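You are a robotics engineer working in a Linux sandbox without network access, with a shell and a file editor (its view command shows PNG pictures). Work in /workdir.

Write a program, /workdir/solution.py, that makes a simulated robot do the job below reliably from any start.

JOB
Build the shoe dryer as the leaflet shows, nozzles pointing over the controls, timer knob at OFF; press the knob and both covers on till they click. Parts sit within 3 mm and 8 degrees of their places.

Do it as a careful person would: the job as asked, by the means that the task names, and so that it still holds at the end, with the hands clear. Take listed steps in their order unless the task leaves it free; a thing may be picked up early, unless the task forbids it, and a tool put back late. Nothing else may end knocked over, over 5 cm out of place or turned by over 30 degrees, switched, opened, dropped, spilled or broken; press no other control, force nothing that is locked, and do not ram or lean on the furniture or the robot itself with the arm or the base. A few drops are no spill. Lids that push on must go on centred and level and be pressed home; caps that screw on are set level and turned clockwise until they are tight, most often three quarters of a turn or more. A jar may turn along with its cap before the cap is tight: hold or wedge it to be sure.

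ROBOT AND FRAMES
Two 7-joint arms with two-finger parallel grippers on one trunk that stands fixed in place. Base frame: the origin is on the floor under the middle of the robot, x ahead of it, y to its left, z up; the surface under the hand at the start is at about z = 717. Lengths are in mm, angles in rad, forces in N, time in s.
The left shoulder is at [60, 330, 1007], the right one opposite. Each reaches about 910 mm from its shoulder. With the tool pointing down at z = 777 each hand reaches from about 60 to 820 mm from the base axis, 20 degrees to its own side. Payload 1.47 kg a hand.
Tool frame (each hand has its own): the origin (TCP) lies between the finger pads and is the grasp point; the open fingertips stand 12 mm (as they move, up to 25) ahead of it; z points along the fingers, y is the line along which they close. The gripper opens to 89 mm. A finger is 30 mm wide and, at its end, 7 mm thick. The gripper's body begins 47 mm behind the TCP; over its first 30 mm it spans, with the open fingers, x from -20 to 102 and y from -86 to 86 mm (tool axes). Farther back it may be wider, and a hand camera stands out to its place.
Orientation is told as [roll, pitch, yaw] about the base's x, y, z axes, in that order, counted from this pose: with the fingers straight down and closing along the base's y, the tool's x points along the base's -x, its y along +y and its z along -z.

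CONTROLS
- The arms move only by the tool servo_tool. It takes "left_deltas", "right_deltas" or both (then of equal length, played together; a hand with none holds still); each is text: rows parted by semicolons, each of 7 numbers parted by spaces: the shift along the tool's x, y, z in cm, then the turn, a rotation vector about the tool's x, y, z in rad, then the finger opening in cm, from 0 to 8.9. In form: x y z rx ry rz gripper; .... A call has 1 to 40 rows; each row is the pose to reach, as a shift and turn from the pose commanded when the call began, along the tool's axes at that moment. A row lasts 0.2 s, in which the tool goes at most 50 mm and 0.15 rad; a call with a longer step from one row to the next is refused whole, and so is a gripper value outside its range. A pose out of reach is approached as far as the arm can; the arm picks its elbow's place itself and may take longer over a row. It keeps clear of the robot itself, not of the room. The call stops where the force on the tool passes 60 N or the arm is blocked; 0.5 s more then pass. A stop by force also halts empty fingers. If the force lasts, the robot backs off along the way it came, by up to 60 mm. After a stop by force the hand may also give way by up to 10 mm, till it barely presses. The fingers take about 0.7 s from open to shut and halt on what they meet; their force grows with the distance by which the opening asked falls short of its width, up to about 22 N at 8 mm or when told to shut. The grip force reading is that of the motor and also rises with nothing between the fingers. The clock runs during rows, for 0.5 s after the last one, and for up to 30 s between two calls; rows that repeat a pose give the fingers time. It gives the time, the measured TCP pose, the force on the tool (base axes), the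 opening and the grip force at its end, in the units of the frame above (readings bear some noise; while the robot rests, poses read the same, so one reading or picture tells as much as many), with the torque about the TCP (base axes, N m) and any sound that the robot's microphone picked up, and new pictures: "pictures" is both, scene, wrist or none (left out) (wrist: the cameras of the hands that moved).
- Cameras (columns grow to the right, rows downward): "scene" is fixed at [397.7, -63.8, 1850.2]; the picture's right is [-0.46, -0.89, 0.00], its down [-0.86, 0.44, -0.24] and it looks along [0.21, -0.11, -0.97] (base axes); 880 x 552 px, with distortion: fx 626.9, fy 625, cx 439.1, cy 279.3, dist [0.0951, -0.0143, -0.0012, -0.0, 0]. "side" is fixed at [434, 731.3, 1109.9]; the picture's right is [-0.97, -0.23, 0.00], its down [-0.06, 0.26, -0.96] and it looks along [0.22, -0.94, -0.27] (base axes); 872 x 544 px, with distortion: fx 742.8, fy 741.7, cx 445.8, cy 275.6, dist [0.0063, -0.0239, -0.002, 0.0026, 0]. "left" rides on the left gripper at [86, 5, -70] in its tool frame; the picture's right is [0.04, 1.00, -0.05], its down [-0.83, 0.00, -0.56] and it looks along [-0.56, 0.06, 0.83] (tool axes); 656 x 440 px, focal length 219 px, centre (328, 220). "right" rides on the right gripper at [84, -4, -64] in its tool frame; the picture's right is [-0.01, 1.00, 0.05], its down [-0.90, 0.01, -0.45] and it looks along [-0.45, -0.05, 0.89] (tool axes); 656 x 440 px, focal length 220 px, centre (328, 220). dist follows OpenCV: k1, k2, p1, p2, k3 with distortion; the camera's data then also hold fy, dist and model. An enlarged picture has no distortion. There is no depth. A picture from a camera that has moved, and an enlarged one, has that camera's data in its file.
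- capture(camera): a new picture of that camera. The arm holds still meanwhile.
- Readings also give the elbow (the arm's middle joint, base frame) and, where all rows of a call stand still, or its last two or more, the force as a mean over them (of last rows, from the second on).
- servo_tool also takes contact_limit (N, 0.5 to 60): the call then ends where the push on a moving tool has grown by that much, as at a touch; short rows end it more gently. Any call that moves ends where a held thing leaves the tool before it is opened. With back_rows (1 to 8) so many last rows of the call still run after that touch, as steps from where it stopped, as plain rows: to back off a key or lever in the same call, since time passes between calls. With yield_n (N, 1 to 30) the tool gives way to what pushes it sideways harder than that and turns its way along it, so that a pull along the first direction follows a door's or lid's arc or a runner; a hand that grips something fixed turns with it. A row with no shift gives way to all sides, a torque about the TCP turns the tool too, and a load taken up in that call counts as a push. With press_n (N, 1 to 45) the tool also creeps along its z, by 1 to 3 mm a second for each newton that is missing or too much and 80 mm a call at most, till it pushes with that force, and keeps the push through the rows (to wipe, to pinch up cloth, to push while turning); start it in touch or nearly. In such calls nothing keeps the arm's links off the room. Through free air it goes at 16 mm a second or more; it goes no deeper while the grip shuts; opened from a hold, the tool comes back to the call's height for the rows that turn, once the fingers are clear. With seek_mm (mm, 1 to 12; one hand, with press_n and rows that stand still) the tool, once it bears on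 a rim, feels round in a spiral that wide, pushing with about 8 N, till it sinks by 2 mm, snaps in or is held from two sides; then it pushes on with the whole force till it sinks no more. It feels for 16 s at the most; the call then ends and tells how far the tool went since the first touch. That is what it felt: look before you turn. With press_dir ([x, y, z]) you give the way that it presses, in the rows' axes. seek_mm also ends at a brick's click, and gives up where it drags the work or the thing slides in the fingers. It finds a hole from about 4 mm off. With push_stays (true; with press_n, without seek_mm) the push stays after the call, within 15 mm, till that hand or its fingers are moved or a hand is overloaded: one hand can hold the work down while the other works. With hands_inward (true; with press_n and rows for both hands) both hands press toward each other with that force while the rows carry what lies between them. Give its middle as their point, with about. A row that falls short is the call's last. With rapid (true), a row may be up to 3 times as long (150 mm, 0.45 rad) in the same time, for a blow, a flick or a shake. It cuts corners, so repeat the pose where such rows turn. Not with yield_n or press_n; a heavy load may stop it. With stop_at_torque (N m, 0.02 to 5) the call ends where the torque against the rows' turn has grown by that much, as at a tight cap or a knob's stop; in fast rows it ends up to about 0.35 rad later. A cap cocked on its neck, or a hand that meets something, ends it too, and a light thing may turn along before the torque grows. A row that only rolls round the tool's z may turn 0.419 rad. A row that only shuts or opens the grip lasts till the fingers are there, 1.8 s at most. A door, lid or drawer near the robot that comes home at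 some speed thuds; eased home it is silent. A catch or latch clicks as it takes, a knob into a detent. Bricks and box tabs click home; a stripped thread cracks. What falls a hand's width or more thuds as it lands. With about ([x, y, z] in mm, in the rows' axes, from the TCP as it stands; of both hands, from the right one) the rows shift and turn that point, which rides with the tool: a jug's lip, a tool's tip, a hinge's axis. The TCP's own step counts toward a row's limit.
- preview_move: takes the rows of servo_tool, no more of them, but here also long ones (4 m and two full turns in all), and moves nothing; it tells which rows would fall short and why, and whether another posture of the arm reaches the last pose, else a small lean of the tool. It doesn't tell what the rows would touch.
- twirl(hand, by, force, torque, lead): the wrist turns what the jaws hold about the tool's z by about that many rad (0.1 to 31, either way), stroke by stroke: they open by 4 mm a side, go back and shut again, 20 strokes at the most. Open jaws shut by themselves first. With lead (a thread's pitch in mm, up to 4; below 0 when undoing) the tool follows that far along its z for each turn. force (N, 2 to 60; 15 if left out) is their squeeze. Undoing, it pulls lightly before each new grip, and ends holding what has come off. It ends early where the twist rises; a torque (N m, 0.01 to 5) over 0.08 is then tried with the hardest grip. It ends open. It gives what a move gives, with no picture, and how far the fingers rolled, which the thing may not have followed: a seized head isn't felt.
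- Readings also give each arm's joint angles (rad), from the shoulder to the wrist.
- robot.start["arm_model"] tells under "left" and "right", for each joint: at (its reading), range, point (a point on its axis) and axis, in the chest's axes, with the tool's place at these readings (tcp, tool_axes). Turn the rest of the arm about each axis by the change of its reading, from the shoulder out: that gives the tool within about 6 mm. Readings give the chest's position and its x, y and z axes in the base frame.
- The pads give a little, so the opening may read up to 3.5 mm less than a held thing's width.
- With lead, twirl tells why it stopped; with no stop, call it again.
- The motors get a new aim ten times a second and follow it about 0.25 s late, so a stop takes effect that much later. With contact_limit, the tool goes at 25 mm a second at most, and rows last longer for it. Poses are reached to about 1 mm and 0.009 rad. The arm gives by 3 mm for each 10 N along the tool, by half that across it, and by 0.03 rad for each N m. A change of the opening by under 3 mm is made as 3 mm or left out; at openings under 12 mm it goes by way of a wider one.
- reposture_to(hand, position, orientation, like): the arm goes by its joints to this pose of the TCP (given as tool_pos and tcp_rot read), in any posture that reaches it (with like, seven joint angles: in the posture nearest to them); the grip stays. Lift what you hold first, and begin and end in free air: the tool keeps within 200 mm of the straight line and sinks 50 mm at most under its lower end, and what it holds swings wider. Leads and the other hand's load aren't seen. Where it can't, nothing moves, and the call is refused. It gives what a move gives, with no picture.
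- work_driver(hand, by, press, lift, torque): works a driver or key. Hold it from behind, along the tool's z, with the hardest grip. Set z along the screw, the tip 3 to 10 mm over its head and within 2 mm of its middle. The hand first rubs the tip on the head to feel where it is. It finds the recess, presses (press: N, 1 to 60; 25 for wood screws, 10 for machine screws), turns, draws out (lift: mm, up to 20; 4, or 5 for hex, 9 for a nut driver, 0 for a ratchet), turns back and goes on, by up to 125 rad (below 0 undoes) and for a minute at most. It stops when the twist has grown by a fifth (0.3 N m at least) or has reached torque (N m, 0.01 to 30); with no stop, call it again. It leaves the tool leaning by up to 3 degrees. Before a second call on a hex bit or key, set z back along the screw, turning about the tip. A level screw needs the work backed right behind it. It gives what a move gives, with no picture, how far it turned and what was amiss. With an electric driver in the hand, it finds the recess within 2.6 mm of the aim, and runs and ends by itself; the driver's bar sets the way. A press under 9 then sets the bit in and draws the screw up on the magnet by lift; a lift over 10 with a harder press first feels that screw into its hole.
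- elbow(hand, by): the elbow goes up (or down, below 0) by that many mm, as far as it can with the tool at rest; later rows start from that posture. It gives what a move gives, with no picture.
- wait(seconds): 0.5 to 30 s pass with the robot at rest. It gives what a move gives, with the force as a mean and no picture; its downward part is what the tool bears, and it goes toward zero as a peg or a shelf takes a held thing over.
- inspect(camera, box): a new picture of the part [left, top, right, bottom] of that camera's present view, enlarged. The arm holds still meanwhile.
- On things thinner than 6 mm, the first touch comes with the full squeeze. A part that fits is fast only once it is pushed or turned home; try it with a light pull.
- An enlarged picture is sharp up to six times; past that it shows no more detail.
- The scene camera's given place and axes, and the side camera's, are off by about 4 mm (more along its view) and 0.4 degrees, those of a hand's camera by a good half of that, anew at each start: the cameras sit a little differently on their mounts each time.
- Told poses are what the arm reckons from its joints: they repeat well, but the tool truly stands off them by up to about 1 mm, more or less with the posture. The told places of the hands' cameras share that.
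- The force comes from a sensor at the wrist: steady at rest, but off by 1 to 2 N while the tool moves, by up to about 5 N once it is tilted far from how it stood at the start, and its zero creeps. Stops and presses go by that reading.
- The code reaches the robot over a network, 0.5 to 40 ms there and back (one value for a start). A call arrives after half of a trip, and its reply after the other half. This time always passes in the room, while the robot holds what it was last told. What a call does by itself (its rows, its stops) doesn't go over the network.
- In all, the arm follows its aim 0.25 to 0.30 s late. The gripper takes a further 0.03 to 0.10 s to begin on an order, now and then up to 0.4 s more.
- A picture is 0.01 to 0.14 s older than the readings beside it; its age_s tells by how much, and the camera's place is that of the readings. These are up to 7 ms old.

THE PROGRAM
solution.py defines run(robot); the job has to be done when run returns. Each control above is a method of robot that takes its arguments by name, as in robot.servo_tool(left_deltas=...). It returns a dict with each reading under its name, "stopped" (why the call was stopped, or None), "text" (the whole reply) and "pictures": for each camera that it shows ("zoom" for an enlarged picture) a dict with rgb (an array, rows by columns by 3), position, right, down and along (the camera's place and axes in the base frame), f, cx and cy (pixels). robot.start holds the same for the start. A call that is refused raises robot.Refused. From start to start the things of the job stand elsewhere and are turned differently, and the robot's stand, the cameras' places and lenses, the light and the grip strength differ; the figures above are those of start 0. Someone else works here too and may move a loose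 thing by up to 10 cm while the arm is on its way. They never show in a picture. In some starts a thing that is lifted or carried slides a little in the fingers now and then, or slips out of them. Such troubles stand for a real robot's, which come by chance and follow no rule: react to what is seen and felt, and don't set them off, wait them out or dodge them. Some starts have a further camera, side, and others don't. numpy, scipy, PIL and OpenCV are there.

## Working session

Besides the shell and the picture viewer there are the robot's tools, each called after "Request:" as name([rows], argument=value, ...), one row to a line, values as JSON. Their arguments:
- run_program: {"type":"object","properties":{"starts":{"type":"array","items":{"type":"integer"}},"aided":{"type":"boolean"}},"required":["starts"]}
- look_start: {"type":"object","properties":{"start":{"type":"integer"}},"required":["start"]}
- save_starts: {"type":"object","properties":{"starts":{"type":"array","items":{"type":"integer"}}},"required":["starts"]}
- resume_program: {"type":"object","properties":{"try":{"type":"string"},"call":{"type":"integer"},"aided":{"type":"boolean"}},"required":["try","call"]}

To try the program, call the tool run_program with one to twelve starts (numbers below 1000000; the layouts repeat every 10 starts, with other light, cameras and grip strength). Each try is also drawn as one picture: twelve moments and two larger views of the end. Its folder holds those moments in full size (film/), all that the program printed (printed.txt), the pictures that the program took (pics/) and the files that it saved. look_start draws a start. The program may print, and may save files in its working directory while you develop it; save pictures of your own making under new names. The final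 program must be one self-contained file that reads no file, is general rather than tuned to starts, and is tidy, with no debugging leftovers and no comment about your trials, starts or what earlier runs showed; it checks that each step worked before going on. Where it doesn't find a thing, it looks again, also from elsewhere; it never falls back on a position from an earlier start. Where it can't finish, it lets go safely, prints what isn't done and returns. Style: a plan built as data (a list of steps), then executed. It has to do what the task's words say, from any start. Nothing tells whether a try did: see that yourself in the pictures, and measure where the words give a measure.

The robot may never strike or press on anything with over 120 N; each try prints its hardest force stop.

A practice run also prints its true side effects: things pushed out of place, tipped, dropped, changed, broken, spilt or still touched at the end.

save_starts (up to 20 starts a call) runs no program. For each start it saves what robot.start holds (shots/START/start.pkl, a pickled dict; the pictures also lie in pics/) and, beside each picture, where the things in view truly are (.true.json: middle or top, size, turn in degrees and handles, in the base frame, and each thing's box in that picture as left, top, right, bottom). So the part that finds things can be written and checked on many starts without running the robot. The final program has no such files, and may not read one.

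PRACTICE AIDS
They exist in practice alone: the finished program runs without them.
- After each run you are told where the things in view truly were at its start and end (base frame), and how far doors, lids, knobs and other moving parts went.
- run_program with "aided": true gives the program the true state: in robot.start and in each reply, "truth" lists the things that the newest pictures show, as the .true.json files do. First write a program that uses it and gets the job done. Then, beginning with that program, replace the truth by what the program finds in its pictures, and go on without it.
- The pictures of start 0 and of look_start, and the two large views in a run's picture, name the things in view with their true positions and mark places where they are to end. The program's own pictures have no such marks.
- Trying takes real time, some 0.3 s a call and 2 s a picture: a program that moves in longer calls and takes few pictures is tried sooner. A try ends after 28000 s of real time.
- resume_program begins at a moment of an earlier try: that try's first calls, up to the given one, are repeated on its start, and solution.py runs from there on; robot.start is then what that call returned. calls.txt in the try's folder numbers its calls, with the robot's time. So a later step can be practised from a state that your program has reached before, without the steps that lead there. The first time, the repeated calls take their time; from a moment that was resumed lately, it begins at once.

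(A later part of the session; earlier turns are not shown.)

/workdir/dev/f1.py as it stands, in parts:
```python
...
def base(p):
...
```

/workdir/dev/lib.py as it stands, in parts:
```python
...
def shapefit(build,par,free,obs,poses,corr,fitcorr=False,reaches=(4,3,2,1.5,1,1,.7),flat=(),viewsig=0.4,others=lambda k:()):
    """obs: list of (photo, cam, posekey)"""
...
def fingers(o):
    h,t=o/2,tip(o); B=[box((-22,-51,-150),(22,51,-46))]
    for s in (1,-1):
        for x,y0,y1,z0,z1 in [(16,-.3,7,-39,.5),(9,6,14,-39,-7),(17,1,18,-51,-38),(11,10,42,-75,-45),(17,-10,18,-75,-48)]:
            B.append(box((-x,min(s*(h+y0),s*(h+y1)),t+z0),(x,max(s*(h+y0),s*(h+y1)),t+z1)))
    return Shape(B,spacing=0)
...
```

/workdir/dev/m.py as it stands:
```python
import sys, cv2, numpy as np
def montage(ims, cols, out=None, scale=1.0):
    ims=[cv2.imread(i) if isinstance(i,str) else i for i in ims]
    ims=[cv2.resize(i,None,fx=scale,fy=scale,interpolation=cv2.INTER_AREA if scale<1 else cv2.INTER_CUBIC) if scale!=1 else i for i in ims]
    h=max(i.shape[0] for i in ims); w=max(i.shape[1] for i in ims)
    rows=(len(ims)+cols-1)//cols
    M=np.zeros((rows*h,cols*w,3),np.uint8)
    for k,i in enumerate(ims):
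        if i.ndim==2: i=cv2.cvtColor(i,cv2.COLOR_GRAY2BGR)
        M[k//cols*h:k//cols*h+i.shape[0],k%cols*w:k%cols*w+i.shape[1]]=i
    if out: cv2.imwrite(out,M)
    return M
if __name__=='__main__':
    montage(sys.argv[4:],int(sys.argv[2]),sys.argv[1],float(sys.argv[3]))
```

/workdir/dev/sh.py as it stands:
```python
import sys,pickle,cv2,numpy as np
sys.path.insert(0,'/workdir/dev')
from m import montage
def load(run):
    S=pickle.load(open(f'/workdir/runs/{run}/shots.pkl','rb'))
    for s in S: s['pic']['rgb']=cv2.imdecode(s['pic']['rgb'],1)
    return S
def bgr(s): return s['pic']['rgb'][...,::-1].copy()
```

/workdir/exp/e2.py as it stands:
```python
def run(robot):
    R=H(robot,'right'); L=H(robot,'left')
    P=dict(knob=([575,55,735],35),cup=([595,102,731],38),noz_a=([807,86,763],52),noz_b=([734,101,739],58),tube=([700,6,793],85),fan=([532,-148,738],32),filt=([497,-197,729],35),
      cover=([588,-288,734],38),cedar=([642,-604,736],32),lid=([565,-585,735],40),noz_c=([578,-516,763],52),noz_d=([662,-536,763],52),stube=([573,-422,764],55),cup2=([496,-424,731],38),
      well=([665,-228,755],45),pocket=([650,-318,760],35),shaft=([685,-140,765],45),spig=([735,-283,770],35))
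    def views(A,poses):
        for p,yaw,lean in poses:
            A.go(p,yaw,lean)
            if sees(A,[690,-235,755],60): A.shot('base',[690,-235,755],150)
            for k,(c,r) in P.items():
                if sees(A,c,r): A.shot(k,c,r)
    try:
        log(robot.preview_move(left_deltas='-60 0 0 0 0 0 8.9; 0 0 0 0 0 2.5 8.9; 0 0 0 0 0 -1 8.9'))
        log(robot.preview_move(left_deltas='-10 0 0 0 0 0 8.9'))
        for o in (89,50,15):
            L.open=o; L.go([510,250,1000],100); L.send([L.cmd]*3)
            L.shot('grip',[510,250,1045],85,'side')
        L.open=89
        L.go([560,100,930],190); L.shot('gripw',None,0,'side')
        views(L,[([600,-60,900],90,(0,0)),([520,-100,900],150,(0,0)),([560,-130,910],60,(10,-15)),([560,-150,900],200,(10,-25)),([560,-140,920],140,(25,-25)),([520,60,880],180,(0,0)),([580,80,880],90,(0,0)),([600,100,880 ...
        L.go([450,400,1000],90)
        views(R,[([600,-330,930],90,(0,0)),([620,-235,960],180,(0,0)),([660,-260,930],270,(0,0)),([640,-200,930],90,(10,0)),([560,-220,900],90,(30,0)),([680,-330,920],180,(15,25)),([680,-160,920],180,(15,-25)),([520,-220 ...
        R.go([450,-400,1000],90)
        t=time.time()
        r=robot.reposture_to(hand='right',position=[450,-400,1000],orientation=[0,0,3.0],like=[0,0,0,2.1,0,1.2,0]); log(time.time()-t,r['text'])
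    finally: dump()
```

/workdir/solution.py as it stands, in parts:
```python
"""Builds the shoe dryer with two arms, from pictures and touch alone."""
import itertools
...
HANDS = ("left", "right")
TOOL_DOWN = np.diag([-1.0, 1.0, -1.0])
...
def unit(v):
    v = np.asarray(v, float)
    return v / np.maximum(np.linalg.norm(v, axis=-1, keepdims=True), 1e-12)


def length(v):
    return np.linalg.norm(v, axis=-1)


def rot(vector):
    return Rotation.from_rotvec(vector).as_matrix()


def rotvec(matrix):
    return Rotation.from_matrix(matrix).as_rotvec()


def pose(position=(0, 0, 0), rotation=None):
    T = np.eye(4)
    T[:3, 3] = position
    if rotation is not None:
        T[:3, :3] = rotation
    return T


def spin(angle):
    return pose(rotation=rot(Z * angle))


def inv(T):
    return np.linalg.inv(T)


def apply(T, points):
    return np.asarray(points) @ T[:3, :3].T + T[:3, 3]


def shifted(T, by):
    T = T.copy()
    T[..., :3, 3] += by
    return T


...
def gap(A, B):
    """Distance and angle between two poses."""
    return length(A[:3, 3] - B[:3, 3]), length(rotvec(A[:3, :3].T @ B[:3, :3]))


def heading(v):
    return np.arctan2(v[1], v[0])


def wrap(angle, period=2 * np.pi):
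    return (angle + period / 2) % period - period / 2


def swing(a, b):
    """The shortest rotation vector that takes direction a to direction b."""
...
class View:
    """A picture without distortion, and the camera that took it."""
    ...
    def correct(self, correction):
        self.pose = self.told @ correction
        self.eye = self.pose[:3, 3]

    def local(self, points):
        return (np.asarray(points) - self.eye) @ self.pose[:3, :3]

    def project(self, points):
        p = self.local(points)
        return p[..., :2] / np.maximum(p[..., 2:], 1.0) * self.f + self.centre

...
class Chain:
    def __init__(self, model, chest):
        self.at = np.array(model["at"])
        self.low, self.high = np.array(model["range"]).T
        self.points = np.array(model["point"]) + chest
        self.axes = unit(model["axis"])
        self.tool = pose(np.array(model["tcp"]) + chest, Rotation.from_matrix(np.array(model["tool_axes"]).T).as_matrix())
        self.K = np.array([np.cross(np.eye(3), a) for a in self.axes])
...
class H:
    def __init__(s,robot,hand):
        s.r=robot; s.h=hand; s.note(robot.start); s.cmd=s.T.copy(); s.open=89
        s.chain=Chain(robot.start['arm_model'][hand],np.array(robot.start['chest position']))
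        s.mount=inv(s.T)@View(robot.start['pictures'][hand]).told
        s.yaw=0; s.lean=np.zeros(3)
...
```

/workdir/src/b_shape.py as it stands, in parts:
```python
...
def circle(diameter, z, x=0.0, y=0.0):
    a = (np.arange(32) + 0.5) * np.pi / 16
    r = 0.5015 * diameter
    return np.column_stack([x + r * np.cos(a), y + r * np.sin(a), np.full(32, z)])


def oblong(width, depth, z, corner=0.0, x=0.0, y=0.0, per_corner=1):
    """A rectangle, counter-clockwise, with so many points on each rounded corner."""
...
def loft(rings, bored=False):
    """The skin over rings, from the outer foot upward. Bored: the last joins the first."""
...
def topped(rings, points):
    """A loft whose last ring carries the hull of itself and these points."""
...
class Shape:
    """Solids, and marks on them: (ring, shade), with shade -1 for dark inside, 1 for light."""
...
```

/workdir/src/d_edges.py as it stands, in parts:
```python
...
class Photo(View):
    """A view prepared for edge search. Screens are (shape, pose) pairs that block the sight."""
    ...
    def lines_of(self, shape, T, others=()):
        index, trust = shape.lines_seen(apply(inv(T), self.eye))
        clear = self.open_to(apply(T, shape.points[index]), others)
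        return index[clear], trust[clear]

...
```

View /workdir/v/a.png

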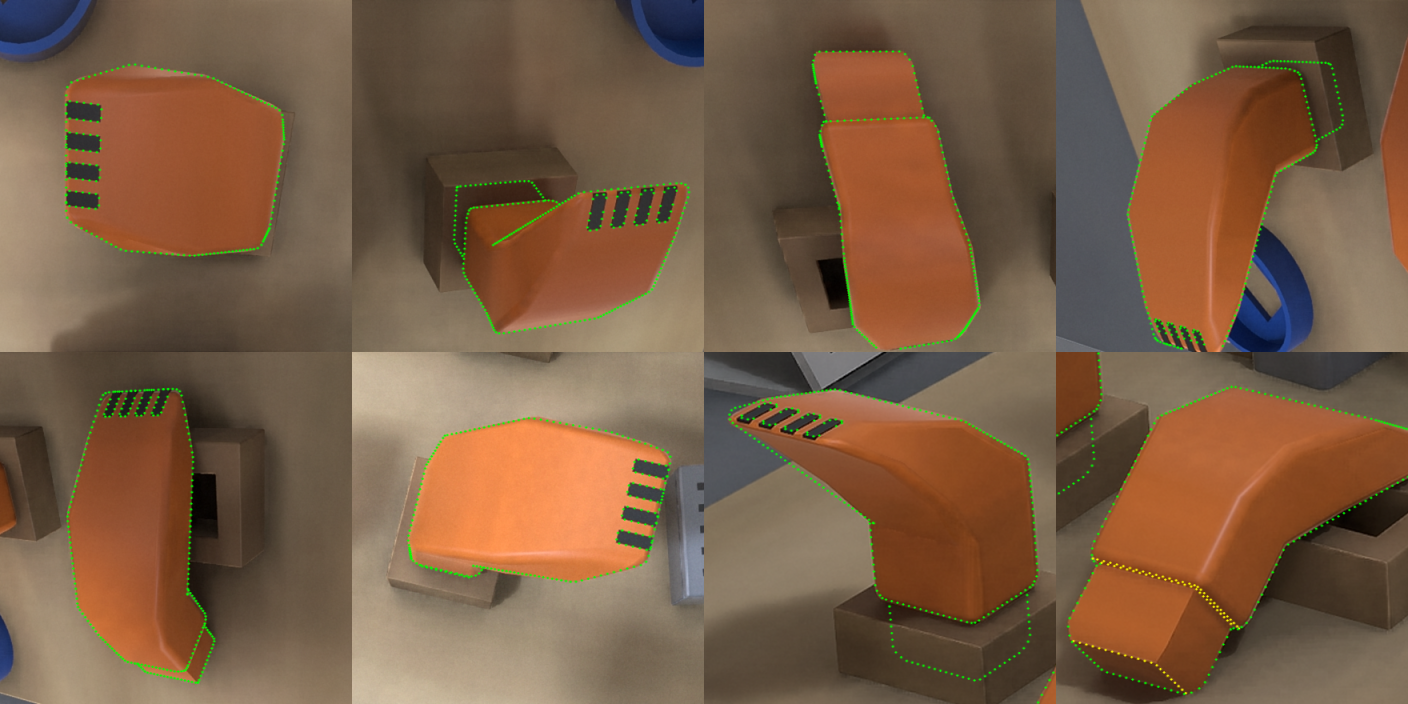

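```bash
cd /workdir
cat > src/c_kit.py <<'E'


# ======================================================================================
# The kit. Sizes are those of a kit of scale 1; the scale is measured on the dryer's base.
# A part's origin is the middle of its foot; the base's is the middle of its top face,
# with x along the row of spigots and y from the controls toward the spigots.
# ======================================================================================

BASE_HEIGHT = 45.7
BOARD_THICKNESS = 8.0
SPIGOTS = [(k * 71.35, 35.8) for k in (-1.5, -0.5, 0.5, 1.5)]
SPIGOT_HEIGHT = 24.1
WELL, POCKET, SHAFT = (0.0, -36.6), (86.65, -36.55), (-86.7, -36.55)
WELL_DEPTH, POCKET_DEPTH = 30.2, 10.0
CUP_FLOOR, FILTER_PLUG, NOZZLE_PLUG = 2.9, 2.6, 15.7
TUBE_LENGTH = {"short tube": 76.7, "long tube": 134.6}
BALL = unit([v for v in itertools.product((-1, 0, 1), repeat=3) if any(v)])


def rounded(width, depth, z, corner):
    return oblong(width, depth, z, corner, per_corner=3)


def spigot(width, depth, height, x=0.0, y=0.0):
    steps = [(0, 0), (0, height - 3.4), (2.8, height)]
    return loft([oblong(width - less, depth - less, z, 0, x, y) for less, z in steps])


def lathed(profile, at=(0, 0), bored=False):
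    return loft([circle(diameter, z, *at) for diameter, z in profile], bored)


def base_form():
    body = loft([oblong(289.1, 144.4, z, 11.7, per_corner=8) for z in (-42.4, -0.1)]
                + [circle(44.4, z, *WELL) for z in (0, -WELL_DEPTH)])
    shaft = lathed([(5.6, 0), (5.6, 8), (3.6, 10)], SHAFT)
    spindle = lathed([(5, -WELL_DEPTH), (5, -12), (3, -10)], WELL)
    marks = [(oblong(15.3, 9.5, SPIGOT_HEIGHT + 0.1, 0, *at), -1) for at in SPIGOTS]
    marks.append((oblong(35.7, 24.1, 0, 0, *POCKET), -1))
    return [body, shaft, spindle] + [spigot(23.3, 17.4, SPIGOT_HEIGHT, *at) for at in SPIGOTS], marks


def fan_form():
    wheel = lathed([(40.5, 0), (40.5, 1.9), (13.6, 1.9), (13.6, 26), (5.4, 26), (5.4, 0)], bored=True)
    blades = [loft([apply(spin(k * np.pi / 6), oblong(11.2, 1.1, z, 0, 13.6, 3.84)) for z in (1.9, 12.5)])
              for k in range(12)]
    return [wheel] + blades, []


def cedar_form():
    steps = [(1.4, 0), (0, 1.9), (0, 20.5), (3.5, 22.2)]
    return [loft([oblong(34.5 - less, 23 - less, z) for less, z in steps])], []


def filter_form():
    body = lathed([(41, 0), (43.5, FILTER_PLUG), (48.2, FILTER_PLUG), (48.2, 13.2), (45.8, 14.4)])
    return [body], [(circle(40.5, 14.4), 1)]


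def knob_form():
    body = lathed([(6, 9), (6, 0), (30.6, 0), (30.6, 10.9), (28.9, 16.4), (27.4, 17.3)])
    return [body], [(oblong(2.6, 11.6, 17.7, 0, 0, 7.7), 1)]


def intake_form():
    body = lathed([(49, 12.5), (49, 0), (54.9, 0), (54.9, 16.3), (53.3, 17.4)])
    rings = [(circle(11.54 + 10.58 * k + 2.64 * side, 17.5), -side) for k in range(4) for side in (-1, 1)]
    return [body], rings


def lid_form():
    steps = [(35.3, 23.8, 13), (35.3, 23.8, 0), (41.3, 29.8, 0), (41.3, 29.8, 16.4), (40.2, 28.7, 17)]
    return [loft([oblong(*step) for step in steps])], [(oblong(2.4, 19.35, 17.1, 0, 6.75 * k), -1) for k in range(-2, 3)]


def cup_form():
    wall = [circle(*step) for step in [(53.9, 0), (53.9, 12.5), (48.9, 12.5), (48.9, CUP_FLOOR)]]
    hole = [oblong(24 + more, 18.2 + more, z, 0.05, per_corner=8) for more, z in [(0, CUP_FLOOR), (2.4, 0)]]
    return [loft(wall + hole, bored=True)], []


def tube_form(height):
    steps = [(28.9, 23, 0, 2.6), (28.9, 23, height, 2.6), (24, 18.2, height, 0.05), (24, 18.2, 0, 0.05)]
    return [loft([rounded(*step) for step in steps], bored=True)], []


def nozzle_form():
    neck = [(20.5, 14.6, 0, 0.05), (23.3, 17.5, 2.9, 0.05), (23.3, 17.5, NOZZLE_PLUG, 0.05),
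            (25.9, 20.2, NOZZLE_PLUG, 1), (28.9, 23.2, 18, 3.4), (28.9, 23.2, 34.5, 3.4)]
    head = [(14.8, 6, 47), (17.2, -14.2, 63.9), (17.5, -33.7, 65.6), (14, -34.2, 71.1), (12.1, -46.4, 73.8)]
    points = np.vstack([[side * x, y, z] + 1.9 * BALL for x, y, z in head for side in (1, -1)])
    slits = [(oblong(3.15, 8.2, 75.3, 0, 5.78 * k, -44.1), -1) for k in (-1.5, -0.5, 0.5, 1.5)]
    return [topped([rounded(*step) for step in neck], points)], slits


def holder_form():
    steps = [(40.3, 34.2, 0), (40.3, 34.2, 14.8), (24.1, 18.2, 14.8), (24.1, 18.2, 0)]
    return [loft([oblong(*step) for step in steps], bored=True)], []


@dataclass
class Grip:
    """Two parallel faces to pinch: the closing axis, their distance, and their extent across and in z."""
    axis: np.ndarray
    width: float
    across: tuple
    height: tuple


@dataclass(eq=False)
class Kind:
    name: str
    colour: str
    form: tuple
    turns: int                                  # like positions in a full turn about z
    usual: list                                 # own directions that commonly point down
    unusual: list = field(default_factory=list)
    grips: list = field(default_factory=list)
    is_round: bool = False                      # gripped alike from all sides

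    def scaled(self, scale):
        solids, marks = self.form
        self.scale = scale
        self.shape = Shape([(v * scale, f) for v, f in solids], [(r * scale, s) for r, s in marks],
                           spacing=2.5 if self.name == "base" else 1.6)
        self.rests = [self._rest(down) for down in self.usual + self.unusual]
        return self

    def _rest(self, down):
        """The pose, on the plane z = 0 and centred on the origin, of lying with about this side down."""
        shape, down = self.shape, unit(down)
        if abs(down).max() < 1:
            volumes = np.linalg.det(shape.triangles)
            weight_at = volumes @ shape.triangles.sum(1) / 4 / volumes.sum()
            facets = ConvexHull(shape.corners - weight_at).equations
            feet = -facets[:, 3:] * facets[:, :3]
            stable = facets[(feet @ facets[:, :3].T + facets[:, 3]).max(1) < 0.01, :3]
            down = stable[np.argmax(stable @ down)]
        T = pose(rotation=rot(swing(down, -Z)))
        return shifted(T, -np.r_[apply(T, shape.middle)[:2], apply(T, shape.corners)[:, 2].min()])


def tube_kind(name):
    top = TUBE_LENGTH[name]
    spans = [(top - 24, top), (top - 44, top - 20), (20, 44), (0, 24)]
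    grips = [grip for span in spans for grip in (Grip(X, 28.9, (-9, 9), span), Grip(Y, 23, (-12, 12), span))]
    return Kind(name, "grey", tube_form(top), 2, [-Z, X, Y], grips=grips)


def make_kinds(scale):
    kinds = [
        Kind("base", "white", base_form(), 1, [-Z]),
        Kind("drip cup", "blue", cup_form(), 2, [-Z], [Z, X, Y], [Grip(X, 53.9, (0, 0), (0, 12.5))], True),
        Kind("air filter", "green", filter_form(), 24, [-Z], [Z, X], [Grip(X, 48.2, (0, 0), (2.6, 13.2))], True),
        Kind("nozzle", "red", nozzle_form(), 1, [-Z, (0, -0.87, -0.5), (1, 0, -0.1), (-1, 0, -0.1)],
             [(0, 1, 0.2), (0, 0.64, 0.77)],
             [Grip(X, 38.6, (-33.7, -14.2), (64.7, 64.7)), Grip(X, 28.9, (-8, 8), (18, 34.5)),
              Grip(Y, 23.2, (-11, 11), (18, 34.5))]),
        Kind("fan wheel", "red", fan_form(), 12, [-Z], [(0.7, 0, 0.7), (1, 0, 0.1)],
             [Grip(X, 13.6, (0, 0), (13.5, 26)), Grip(X, 40.5, (0, 0), (0, 6))], True),
        Kind("intake cover", "grey", intake_form(), 24, [-Z], [Z, X], [Grip(X, 54.9, (0, 0), (0, 16.3))], True),
        Kind("cedar cover", "grey", lid_form(), 2, [-Z], [Z, X, Y],
             [Grip(X, 41.3, (-14, 14), (0, 16.4)), Grip(Y, 29.8, (-20, 20), (0, 16.4))]),
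        tube_kind("long tube"),
        tube_kind("short tube"),
        Kind("cedar block", "red", cedar_form(), 2, [-Z], [Z, X, Y],
             [Grip(X, 34.5, (-11, 11), (2, 20.5)), Grip(Y, 23, (-17, 17), (2, 20.5))]),
        Kind("timer knob", "black", knob_form(), 1, [-Z], [Z, X], [Grip(X, 30.6, (0, 0), (0, 12))], True),
        Kind("holder", "wood", holder_form(), 2, [-Z]),
        Kind("peg", "wood", ([spigot(22, 16.2, 13.5)], []), 2, [-Z]),
    ]
    return {kind.name: kind.scaled(scale) for kind in kinds}


@dataclass(eq=False)
class Thing:
    kind: Kind
    pose: np.ndarray = None     # None while its place is not known
    fitted: bool = False

    @property
    def middle(self):
        return apply(self.pose, self.kind.shape.middle)

    @property
    def body(self):
        return self.kind.shape, self.pose
E
cat > src/e_arm.py <<'E'


# ======================================================================================
# The hand and the arm
# ======================================================================================

PAD_HALF_WIDTH, PAD_LENGTH = 15.0, 38.0
WIDE_OPEN = 88.0
ROW_SHIFT, ROW_TURN, MOST_ROWS = 36.0, 0.13, 40


def fingertips(opening):
    """How far the fingertips stand ahead of the TCP; they swing on links 55 mm long."""
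    return np.sqrt(55.0 ** 2 - (np.asarray(opening) / 2 - 9.0) ** 2) - 30.0


def finger_balls(opening):
    """Rows of x, y, z, radius that fill the fingers and their links, in the tool frame."""
    half, tip = opening / 2, fingertips(opening)
    balls = [(x, half + 3.3, tip - back, 3.3) for x in np.linspace(-12.3, 12.3, 6) for back in (3.2, 8, 14, 21, 28, 35)]
    balls += [(x, half + 8, tip - back, 5) for x in (-3.5, 3.5) for back in (13, 20, 27, 34)]
    balls += [(x, half + 9.5, tip - 44, 8.5) for x in (-9, 0, 9)]
    balls += [(x, half / 2 + 14, tip - 57, 9) for x in (-8, 8)]
    balls += [(0, half + 22, tip - 58, 11), (0, 44 + 0.37 * opening, -37 - 0.3 * opening, 11)]
    return np.vstack([balls, np.array(balls) * [1, -1, 1, 1]])


PALM_BALLS = np.array([(x, y, -59, 14) for x in (-9, 9) for y in (-38, -19, 0, 19, 38)]
                      + [(0, y, -80, 27) for y in (-26, 0, 26)] + [(0, y, -110, 32) for y in (-20, 20)]
                      + [(-33, 0, z, 26) for z in (-92, -106)]
                      + [(0, 0, -145, 42), (0, 0, -180, 44), (0, 0, -215, 50), (0, 0, -255, 54)], float)


def hand_screen(opening):
    """The hand as its own camera sees it."""
    half, tip = opening / 2, fingertips(opening)
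    solids = [box((-22, -51, -150), (22, 51, -46))]
    for side in (1, -1):
        for x, inner, outer, back, front in [(16.3, -0.3, 7.3, 40, -0.8), (9, 6, 14, 39, 7), (18, 0, 19, 52, 36),
                                             (12, 10, 43, 76, 44), (17, -10, 18, 76, 48)]:
            solids.append(box((-x, side * (half + inner), tip - back), (x, side * (half + outer), tip - front)))
    return Shape(solids, spacing=0)


def lean_and_yaw(R):
    lean = swing(-Z, R[:, 2])
    return lean, heading((rot(-lean) @ R @ TOOL_DOWN)[:, 0])


def between(A, B, shares, extra_yaw=0.0):
    """Tool poses on the straight way from A to B; lean and yaw change evenly."""
    (lean_a, yaw_a), (lean_b, yaw_b) = lean_and_yaw(A[:3, :3]), lean_and_yaw(B[:3, :3])
    t = np.asarray(shares, float)[:, None]
    poses = np.tile(np.eye(4), (len(t), 1, 1))
    poses[:, :3, 3] = A[:3, 3] + t * (B[:3, 3] - A[:3, 3])
    yaws = yaw_a + t * (wrap(yaw_b - yaw_a) + extra_yaw)
    poses[:, :3, :3] = rot(lean_a + t * (lean_b - lean_a)) @ rot(yaws * Z) @ TOOL_DOWN
    return poses


def stroke(A, B, shift=ROW_SHIFT, turn=ROW_TURN, extra_yaw=0.0):
    """Poses from A (left out) to B in steps no longer than these, shorter at both ends."""
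    probe = between(A, B, np.linspace(0, 1, 9), extra_yaw)
    distance, angle = 8 * np.max([gap(p, q) for p, q in zip(probe, probe[1:])], 0)
    count = int(np.ceil(max(distance / shift, angle / turn, 1e-6)))
    steps = np.r_[0.5, np.ones(count - 1), 0.5]
    return between(A, B, np.cumsum(steps) / count, extra_yaw)


class Dropped(Trouble):
    """The part has left the fingers."""


class Arm:
    """One arm: what it can reach, the room it takes, and the calls that move it."""

    def __init__(self, robot, side):
        self.robot, self.side = robot, side
        model = robot.start["arm_model"][side]
        points, axes = np.array(model["point"]), unit(model["axis"])
        tool_z = np.array(model["tool_axes"])[2]
        self.shoulder = points[1] + robot.start["chest position"]
        self.upper_arm, self.forearm = length(points[3] - points[1]), length(points[5] - points[3])
        self.forearm_kink = np.arccos(abs(axes[4] @ unit(points[5] - points[3])))
        self.tool_length = (model["tcp"] - points[5]) @ tool_z
        self.wrist_offset = length(np.cross(model["tcp"] - points[5], tool_z))
        self.swivel_sense, self.roll_sense = np.sign(axes[0] @ Z), np.sign(axes[6] @ Z)
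        self.heard = []
        self.note(robot.start)
        self.aim, self.asked_opening = self.pose, WIDE_OPEN
        self.lens = View(robot.start["pictures"][side])
        self.mount = inv(self.pose) @ self.lens.told
        self.correction = np.eye(4)
        camera = apply(self.mount, [0, 0, -13])
        bracket = [(*(camera + t * ([28, 0, -125] - camera)), 11) for t in (0.35, 0.55, 0.75)]
        self.palm = np.vstack([PALM_BALLS, [(*camera, 25)], bracket])
        outward = np.sign(self.shoulder[1])
        self.home = pose(self.shoulder + [245, 60 * outward, 10], rot(Z * (np.pi + 1.2 * outward)) @ TOOL_DOWN)

    def note(self, reply):
        side = self.side
        turn = Rotation.from_euler("xyz", reply[f"{side}_tcp_rot"]).as_matrix()
        self.pose = pose(reply[f"{side}_tool_pos"], turn @ TOOL_DOWN)
        self.opening = reply[f"{side}_opening"]
        self.force = np.array(reply[f"{side}_wrist_force"])
        self.joints = np.array(reply[f"{side}_joint angles"])
        self.elbow = np.array(reply[f"{side}_elbow"])
        self.heard += [line for line in reply["text"].lower().splitlines() if "sound" in line]

    # ---- reach

    def posture(self, poses):
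        """The elbow-up posture for each tool pose."""
        x, z, tcp = poses[:, :3, 0], poses[:, :3, 2], poses[:, :3, 3]
        flange = tcp - self.tool_length * z
        outward = unit((flange - self.shoulder) * [1, 1, 0])
        forearm = unit(outward - 0.3 * Z)
        full = self.upper_arm + self.forearm
        for _ in range(4):
            offset = unit(forearm - z * np.sum(forearm * z, 1, keepdims=True))
            wrist = flange - self.wrist_offset * offset
            line = wrist - self.shoulder
            span = np.clip(length(line), 100, full - 1)
            rise = np.arctan2(line[:, 2], length(line[:, :2]))
            slope = rise - np.arccos((span ** 2 + self.forearm ** 2 - self.upper_arm ** 2) / (2 * span * self.forearm))
            outward = unit(line * [1, 1, 0])
            forearm = outward * np.cos(slope - self.forearm_kink)[:, None] + Z * np.sin(slope - self.forearm_kink)[:, None]
        elbow = wrist - self.forearm * (outward * np.cos(slope)[:, None] + Z * np.sin(slope)[:, None])
        hinge = np.cross(offset, z)
        return {"wrist": wrist, "elbow": elbow, "hinge": hinge, "slack": full - length(line),
                "bend": np.arccos(np.clip(np.sum(forearm * z, 1), -1, 1)),
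                "twist": np.arccos(np.clip(np.sum(hinge * np.cross(Z, outward), 1), -1, 1)),
                "roll": np.arctan2(np.sum(x * hinge, 1), np.sum(x * offset, 1))}

    def strain(self, poses, leeway=0.0):
        """How awkward each pose is for the arm: 0 if easy, infinite if out of reach."""
        p = self.posture(poses)
        roll = np.abs(p["roll"])
        able = ((p["slack"] > 10 - 6 * leeway) & (p["slack"] < 420) & (p["bend"] > 0.3 - 0.2 * leeway)
                & (p["bend"] < 2.3) & (p["twist"] < 1.7 + 0.3 * leeway) & (roll < 2.5 + 0.2 * leeway))
        cost = (np.clip((45 - p["slack"]) / 35, 0, 1) ** 2 + np.clip((roll - 1.8) / 0.9, 0, 1) ** 2
                + np.clip((0.6 - p["bend"]) / 0.3, 0, 1) ** 2 + 0.3 * np.clip(p["twist"] - 0.7, 0, 1))
        return np.where(able, cost, np.inf)

    def balls(self, poses, openings):
        """Centres (pose by ball) and radii of balls that fill the hand and the forearm."""
        sizes, which = np.unique(np.broadcast_to(openings, len(poses)), return_inverse=True)
        own = np.array([np.vstack([finger_balls(size), self.palm]) for size in sizes])[which]
        hand = np.einsum("nij,nbj->nbi", poses[:, :3, :3], own[..., :3]) + poses[:, None, :3, 3]
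        p = self.posture(poses)
        arm = [p["wrist"] + t * (p["elbow"] - p["wrist"]) + aside * p["hinge"]
               for t, aside in [(0, -35), (0, 35), (0.2, -35), (0.2, 35), (0.4, 0), (0.6, 0), (0.8, 0)]]
        return np.hstack([hand, np.stack(arm, 1)]), np.r_[own[0, :, 3], 52, 52, 52, 52, 60, 65, 75]

    # ---- moving

    def follow(self, poses, opening=None, **options):
        """Runs the tool through these poses. Gives the reason if the call was stopped."""
        if opening is not None:
            self.asked_opening = float(np.clip(opening, 0, WIDE_OPEN))
        for first in range(0, len(poses), MOST_ROWS):
            batch = poses[first:first + MOST_ROWS]
            steps = inv(self.aim) @ np.array(batch)
            rows = np.column_stack([steps[:, :3, 3] / 10, rotvec(steps[:, :3, :3]), [self.asked_opening / 10] * len(steps)])
            text = "; ".join(" ".join(f"{value:.4f}" for value in row) for row in rows)
            reply = self.robot.servo_tool(**{f"{self.side}_deltas": text}, **options)
            self.note(reply)
            log_move(self, batch, options, reply)  #DEV
            distance, angle = gap(batch[-1], self.pose)
            arrived = distance < 3 and angle < 0.03 and "press_n" not in options
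            self.aim = batch[-1] if arrived and not reply["stopped"] else self.pose
            if reply["stopped"] and "left the tool" in reply["stopped"]:
                raise Dropped("the part slipped out of the fingers")
            if reply["stopped"] or not (arrived or "press_n" in options):
                return reply["stopped"] or "the tool fell short"
        return None

    def glide(self, target, step=ROW_SHIFT, opening=None, **options):
        return self.follow(stroke(self.aim, target, step), opening, **options)

    def set_opening(self, opening):
        self.follow([self.aim], opening)

    def go_home_first(self):
        """From the pose of the start to the resting pose, unwinding the wrist on the way."""
        azimuth = heading(self.pose[:3, 3] - self.shoulder)
        unwound = pose(self.home[:3, 3], rot(Z * (np.pi + azimuth)) @ TOOL_DOWN)
        short_way = wrap(lean_and_yaw(unwound[:3, :3])[1] - lean_and_yaw(self.pose[:3, :3])[1])
        laps = np.round((-self.roll_sense * self.joints[6] - short_way) / (2 * np.pi))
        self.follow([*stroke(self.aim, unwound, extra_yaw=2 * np.pi * laps), *stroke(unwound, self.home)], 30)
        self.raise_elbow()

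    def raise_elbow(self):
        """At the resting pose, brings the elbow back into the upright plane through the wrist."""
        if length(self.posture(self.pose[None])["elbow"][0] - self.elbow) < 35:
            return
        azimuth = heading(self.pose[:3, 3] - self.shoulder)
        like = [self.swivel_sense * azimuth, -0.6, 0, self.joints[3], 0, 1.2, self.joints[6]]
        angles = Rotation.from_matrix(self.pose[:3, :3] @ TOOL_DOWN).as_euler("xyz")
        try:
            self.note(self.robot.reposture_to(hand=self.side, position=self.pose[:3, 3].tolist(),
                                              orientation=angles.tolist(), like=[float(q) for q in like]))
        except self.robot.Refused:
            return
        self.aim = self.pose
        log('reposture', self.side, self.joints, self.elbow, self.posture(self.pose[None])["elbow"][0])  #DEV

    # ---- seeing

    def photo(self, points=None, margin=8.0):
        """A picture of the hand's camera, enlarged on these points if any; None if they are out of view."""
        self.lens.told = self.pose @ self.mount
        self.lens.correct(self.correction)
        picture = take_picture(self.robot, self.side, self.lens, points, margin)
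        return picture and Photo(picture, self.correction, [(hand_screen(self.opening), self.pose)])


def take_picture(robot, camera, lens, points=None, margin=0.0):
    if points is None:
        return robot.capture(camera=camera)["pictures"][camera]
    pixels = lens.project(points)
    border = margin * lens.f / max(lens.local(points)[:, 2].mean(), 30)
    low = np.clip(pixels.min(0) - border, 0, lens.size)
    high = np.clip(pixels.max(0) + border, 0, lens.size)
    if (high - low).min() < 8:
        return None
    if ((high - low) / lens.size).max() > 0.85:
        return take_picture(robot, camera, lens)
    half = np.maximum(high - low, lens.size / 6) / 2
    middle = np.clip((low + high) / 2, half, lens.size - half)
    return robot.inspect(camera=camera, box=[int(v) for v in np.r_[middle - half, middle + half]])["pictures"]["zoom"]
E
cat > src/z_dev.py <<'E'


import pickle, time, os, sys
np.set_printoptions(precision=2, suppress=True, linewidth=220)
T0 = time.time()
LOGFILE = 'log.txt'
def log(*a):
    line = '%4d ' % (time.time() - T0) + ' '.join('%.2f' % v if isinstance(v, (float, np.floating)) else str(v) for v in a)
    if LOGFILE is None: print(line)
    else:
        with open(LOGFILE, 'a') as f: print(line, file=f)
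def log_move(arm, batch, options, reply):
    E = inv(batch[-1]) @ arm.pose
    extra = [l for l in reply['text'].splitlines() if not l.startswith(('left_', 'right_', 'chest', 'time', 'stopped'))]
    log('   #%s' % getattr(arm.robot, '_n', '?'), 't=%.0f' % reply['time'], arm.side[0], len(batch), {k: (np.round(v, 2).tolist()) for k, v in options.items()} or '', 'at', arm.pose[:3, 3].round(1), 'err', (arm.pose[:3, 3] - batch[-1][:3, 3]).round(1), '%.3f' % gap(batch[-1], arm.pose)[1],
        'o', arm.opening, 'F', arm.force, 'elb %d' % length(arm.posture(arm.pose[None])['elbow'][0] - arm.elbow), reply['stopped'] or '', extra or '')
def pk(picture):
    p = dict(picture); p['rgb'] = cv2.imencode('.png', p['rgb'])[1]; return p
def show(T):
    return '%s yaw %.1f tilt %.1f' % (T[:3, 3].round(1), np.degrees(heading(T[:, 0])), np.degrees(np.arccos(np.clip(T[2, 2], -1, 1))))
def draw(ph, items, scale=1, others=()):
    im = cv2.resize(ph.rgb[..., ::-1], None, fx=scale, fy=scale, interpolation=cv2.INTER_AREA).copy()
    for shape, T in items:
        idx, tr = ph.lines_of(shape, T, others)
        for q, t in zip((ph.project(apply(T, shape.points[idx])) + 0.5) * scale - 0.5, tr):
            cv2.circle(im, tuple(np.round(q * 16).astype(int)), 12, (0, 255, 0) if t > 0.5 else (0, 255, 255), -1, cv2.LINE_AA, 4)
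    return im
NSNAP = [0]
def snap(name, photos, items, others=()):
    if LOGFILE is None: return
    os.makedirs('ov', exist_ok=True)
    for ph in photos:
        NSNAP[0] += 1
        cv2.imwrite('ov/%03d_%s.jpg' % (NSNAP[0], name.replace(' ', '_')), draw(ph, items, 1, others))
    return NSNAP[0]
E
python3 - <<'E'
import sys; sys.path.insert(0,'dev')
from sh import *
for f in ('a_geom','b_shape','c_kit','d_edges','e_arm','z_dev'): exec(open(f'src/{f}.py').read())
t=time.time(); K=make_kinds(1.0); print(time.time()-t)
for k in K.values(): print(k.name,len(k.shape.points),len(k.shape.triangles),len(k.shape.cloud),[round(np.degrees(np.arccos(r[2,2]))) for r in k.rests])
class R: pass
ims=[]
for n in (0,7):
  r=R(); r.start=pickle.load(open(f'shots/{n}/start.pkl','rb'))
  for cam in ('scene','side'):
    v=View(r.start['pictures'][cam]); im=v.rgb[...,::-1].copy()
    for h in HANDS:
        a=Arm(r,h); p=a.posture(a.pose[None]); 
        if cam=='scene': print({k:x[0].round(2) for k,x in p.items()},a.joints,a.elbow,a.posture(a.home[None])['elbow'],a.strain(a.home[None]))
        C,rad=a.balls(a.pose[None],88)
        for c,q in zip(C[0],rad):
            if v.local(c)[2]>50: cv2.circle(im,tuple(v.project(c).astype(int)),int(q*v.f/v.local(c)[2]),(0,0,255),1)
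    ims.append(im)
montage(ims[:2],2,'v/a.png')
S=load('004_start0'); r.start=pickle.load(open(f'shots/0/start.pkl','rb')); a=Arm(r,'left')
for s in S[5:75:12]:
    p=a.posture(s['tool'][None]); print(s['q'],p['twist'],p['bend'],p['roll'],p['elbow'],s['reading']['left_elbow'])
E
```

```text
0.15390849113464355
base 2772 708 10817 [0]
drip cup 1008 384 1066 [0, 180, 90, 90]
air filter 896 316 831 [0, 180, 90]
nozzle 1688 244 1452 [0, 61, 84, 84, 140, 140]
fan wheel 2000 528 1130 [0, 132, 97]
intake cover 1568 316 1522 [0, 180, 90]
cedar cover 630 36 719 [0, 180, 90, 90]
long tube 2240 96 2325 [0, 90, 90]
short tube 1376 96 1392 [0, 90, 90]
cedar block 336 28 453 [0, 180, 90, 90]
timer knob 850 380 563 [0, 180, 90]
holder 360 32 568 [0]
peg 172 20 206 [0]
{'wrist': array([ 403.23,   54.85, 1244.65]), 'elbow': array([ 131.51,  272.6 , 1290.19]), 'hinge': array([0.63, 0.78, 0.  ]), 'slack': np.float64(148.88), 'bend': np.float64(1.22), 'twist': np.float64(0.0), 'roll': np.float64(-2.47)} [ 0.44  0.14  0.25  1.79 -0.04  1.22 -2.44] [ 137.1  279.1 1289.9] [[-109.56  288.38 1248.08]] [0.]
{'wrist': array([ 387.96, -424.5 , 1254.94]), 'elbow': array([  53.89, -328.34, 1304.58]), 'hinge': array([ 0.28,  0.96, -0.  ]), 'slack': np.float64(226.99), 'bend': np.float64(1.21), 'twist': np.float64(0.0), 'roll': np.float64(-2.86)} [-1.2  -0.31  0.83  2.13  0.24  1.24  2.66] [  75.9 -265.  1296.8] [[-109.56 -288.58 1248.09]] [0.]
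{'wrist': array([ 480.29,  459.92, 1219.02]), 'elbow': array([ 151.45,  358.32, 1288.63]), 'hinge': array([-0.29,  0.96,  0.  ]), 'slack': np.float64(160.25), 'bend': np.float64(1.15), 'twist': np.float64(0.0), 'roll': np.float64(2.84)} [ 0.2   0.17 -0.54  1.84  0.1   1.15  2.77] [ 159.1  337.1 1288. ] [[-109.74  288.48 1247.96]] [0.]
{'wrist': array([ 351.06, -467.96, 1332.75]), 'elbow': array([  34.83, -318.17, 1303.22]), 'hinge': array([ 0.43,  0.9 , -0.  ]), 'slack': np.float64(190.48), 'bend': np.float64(1.43), 'twist': np.float64(0.0), 'roll': np.float64(-2.7)} [-1.13 -0.33  0.57  1.98  0.18  1.45  2.54] [  63. -270. 1298.] [[-109.81 -288.46 1247.92]] [0.]
[ 0.42  0.79  0.34  1.12 -0.25  1.27 -0.83] [0.] [1.25] [-0.95] [[ 255.27  189.08 1182.02]] [275.0, 214.0, 1178.0]
[ 0.33  0.61  0.51  1.54 -0.29  0.76 -1.21] [0.12] [0.74] [-1.45] [[ 208.38  198.37 1228.98]] [246.8, 240.0, 1221.1]
[0.61 0.56 0.14 1.63 0.27 0.55 0.86] [0.39] [0.57] [0.79] [[ 209.23  196.87 1227.51]] [219.9, 209.0, 1227.2]
[ 0.59  0.46  0.17  1.85 -0.14  0.22  0.15] [0.1] [0.22] [-0.03] [[ 186.43  209.98 1248.3 ]] [200.9, 225.0, 1247.1]
[ 0.49  0.44 -0.16  1.74  0.29  0.93  1.4 ] [0.21] [0.92] [1.45] [[ 220.21  271.25 1250.9 ]] [214.9, 256.9, 1250.0]
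[ 0.26  0.61 -0.03  1.52  0.61  0.64  1.21] [0.58] [0.63] [1.22] [[ 264.85  280.89 1217.31]] [263.9, 278.1, 1217.2]
```

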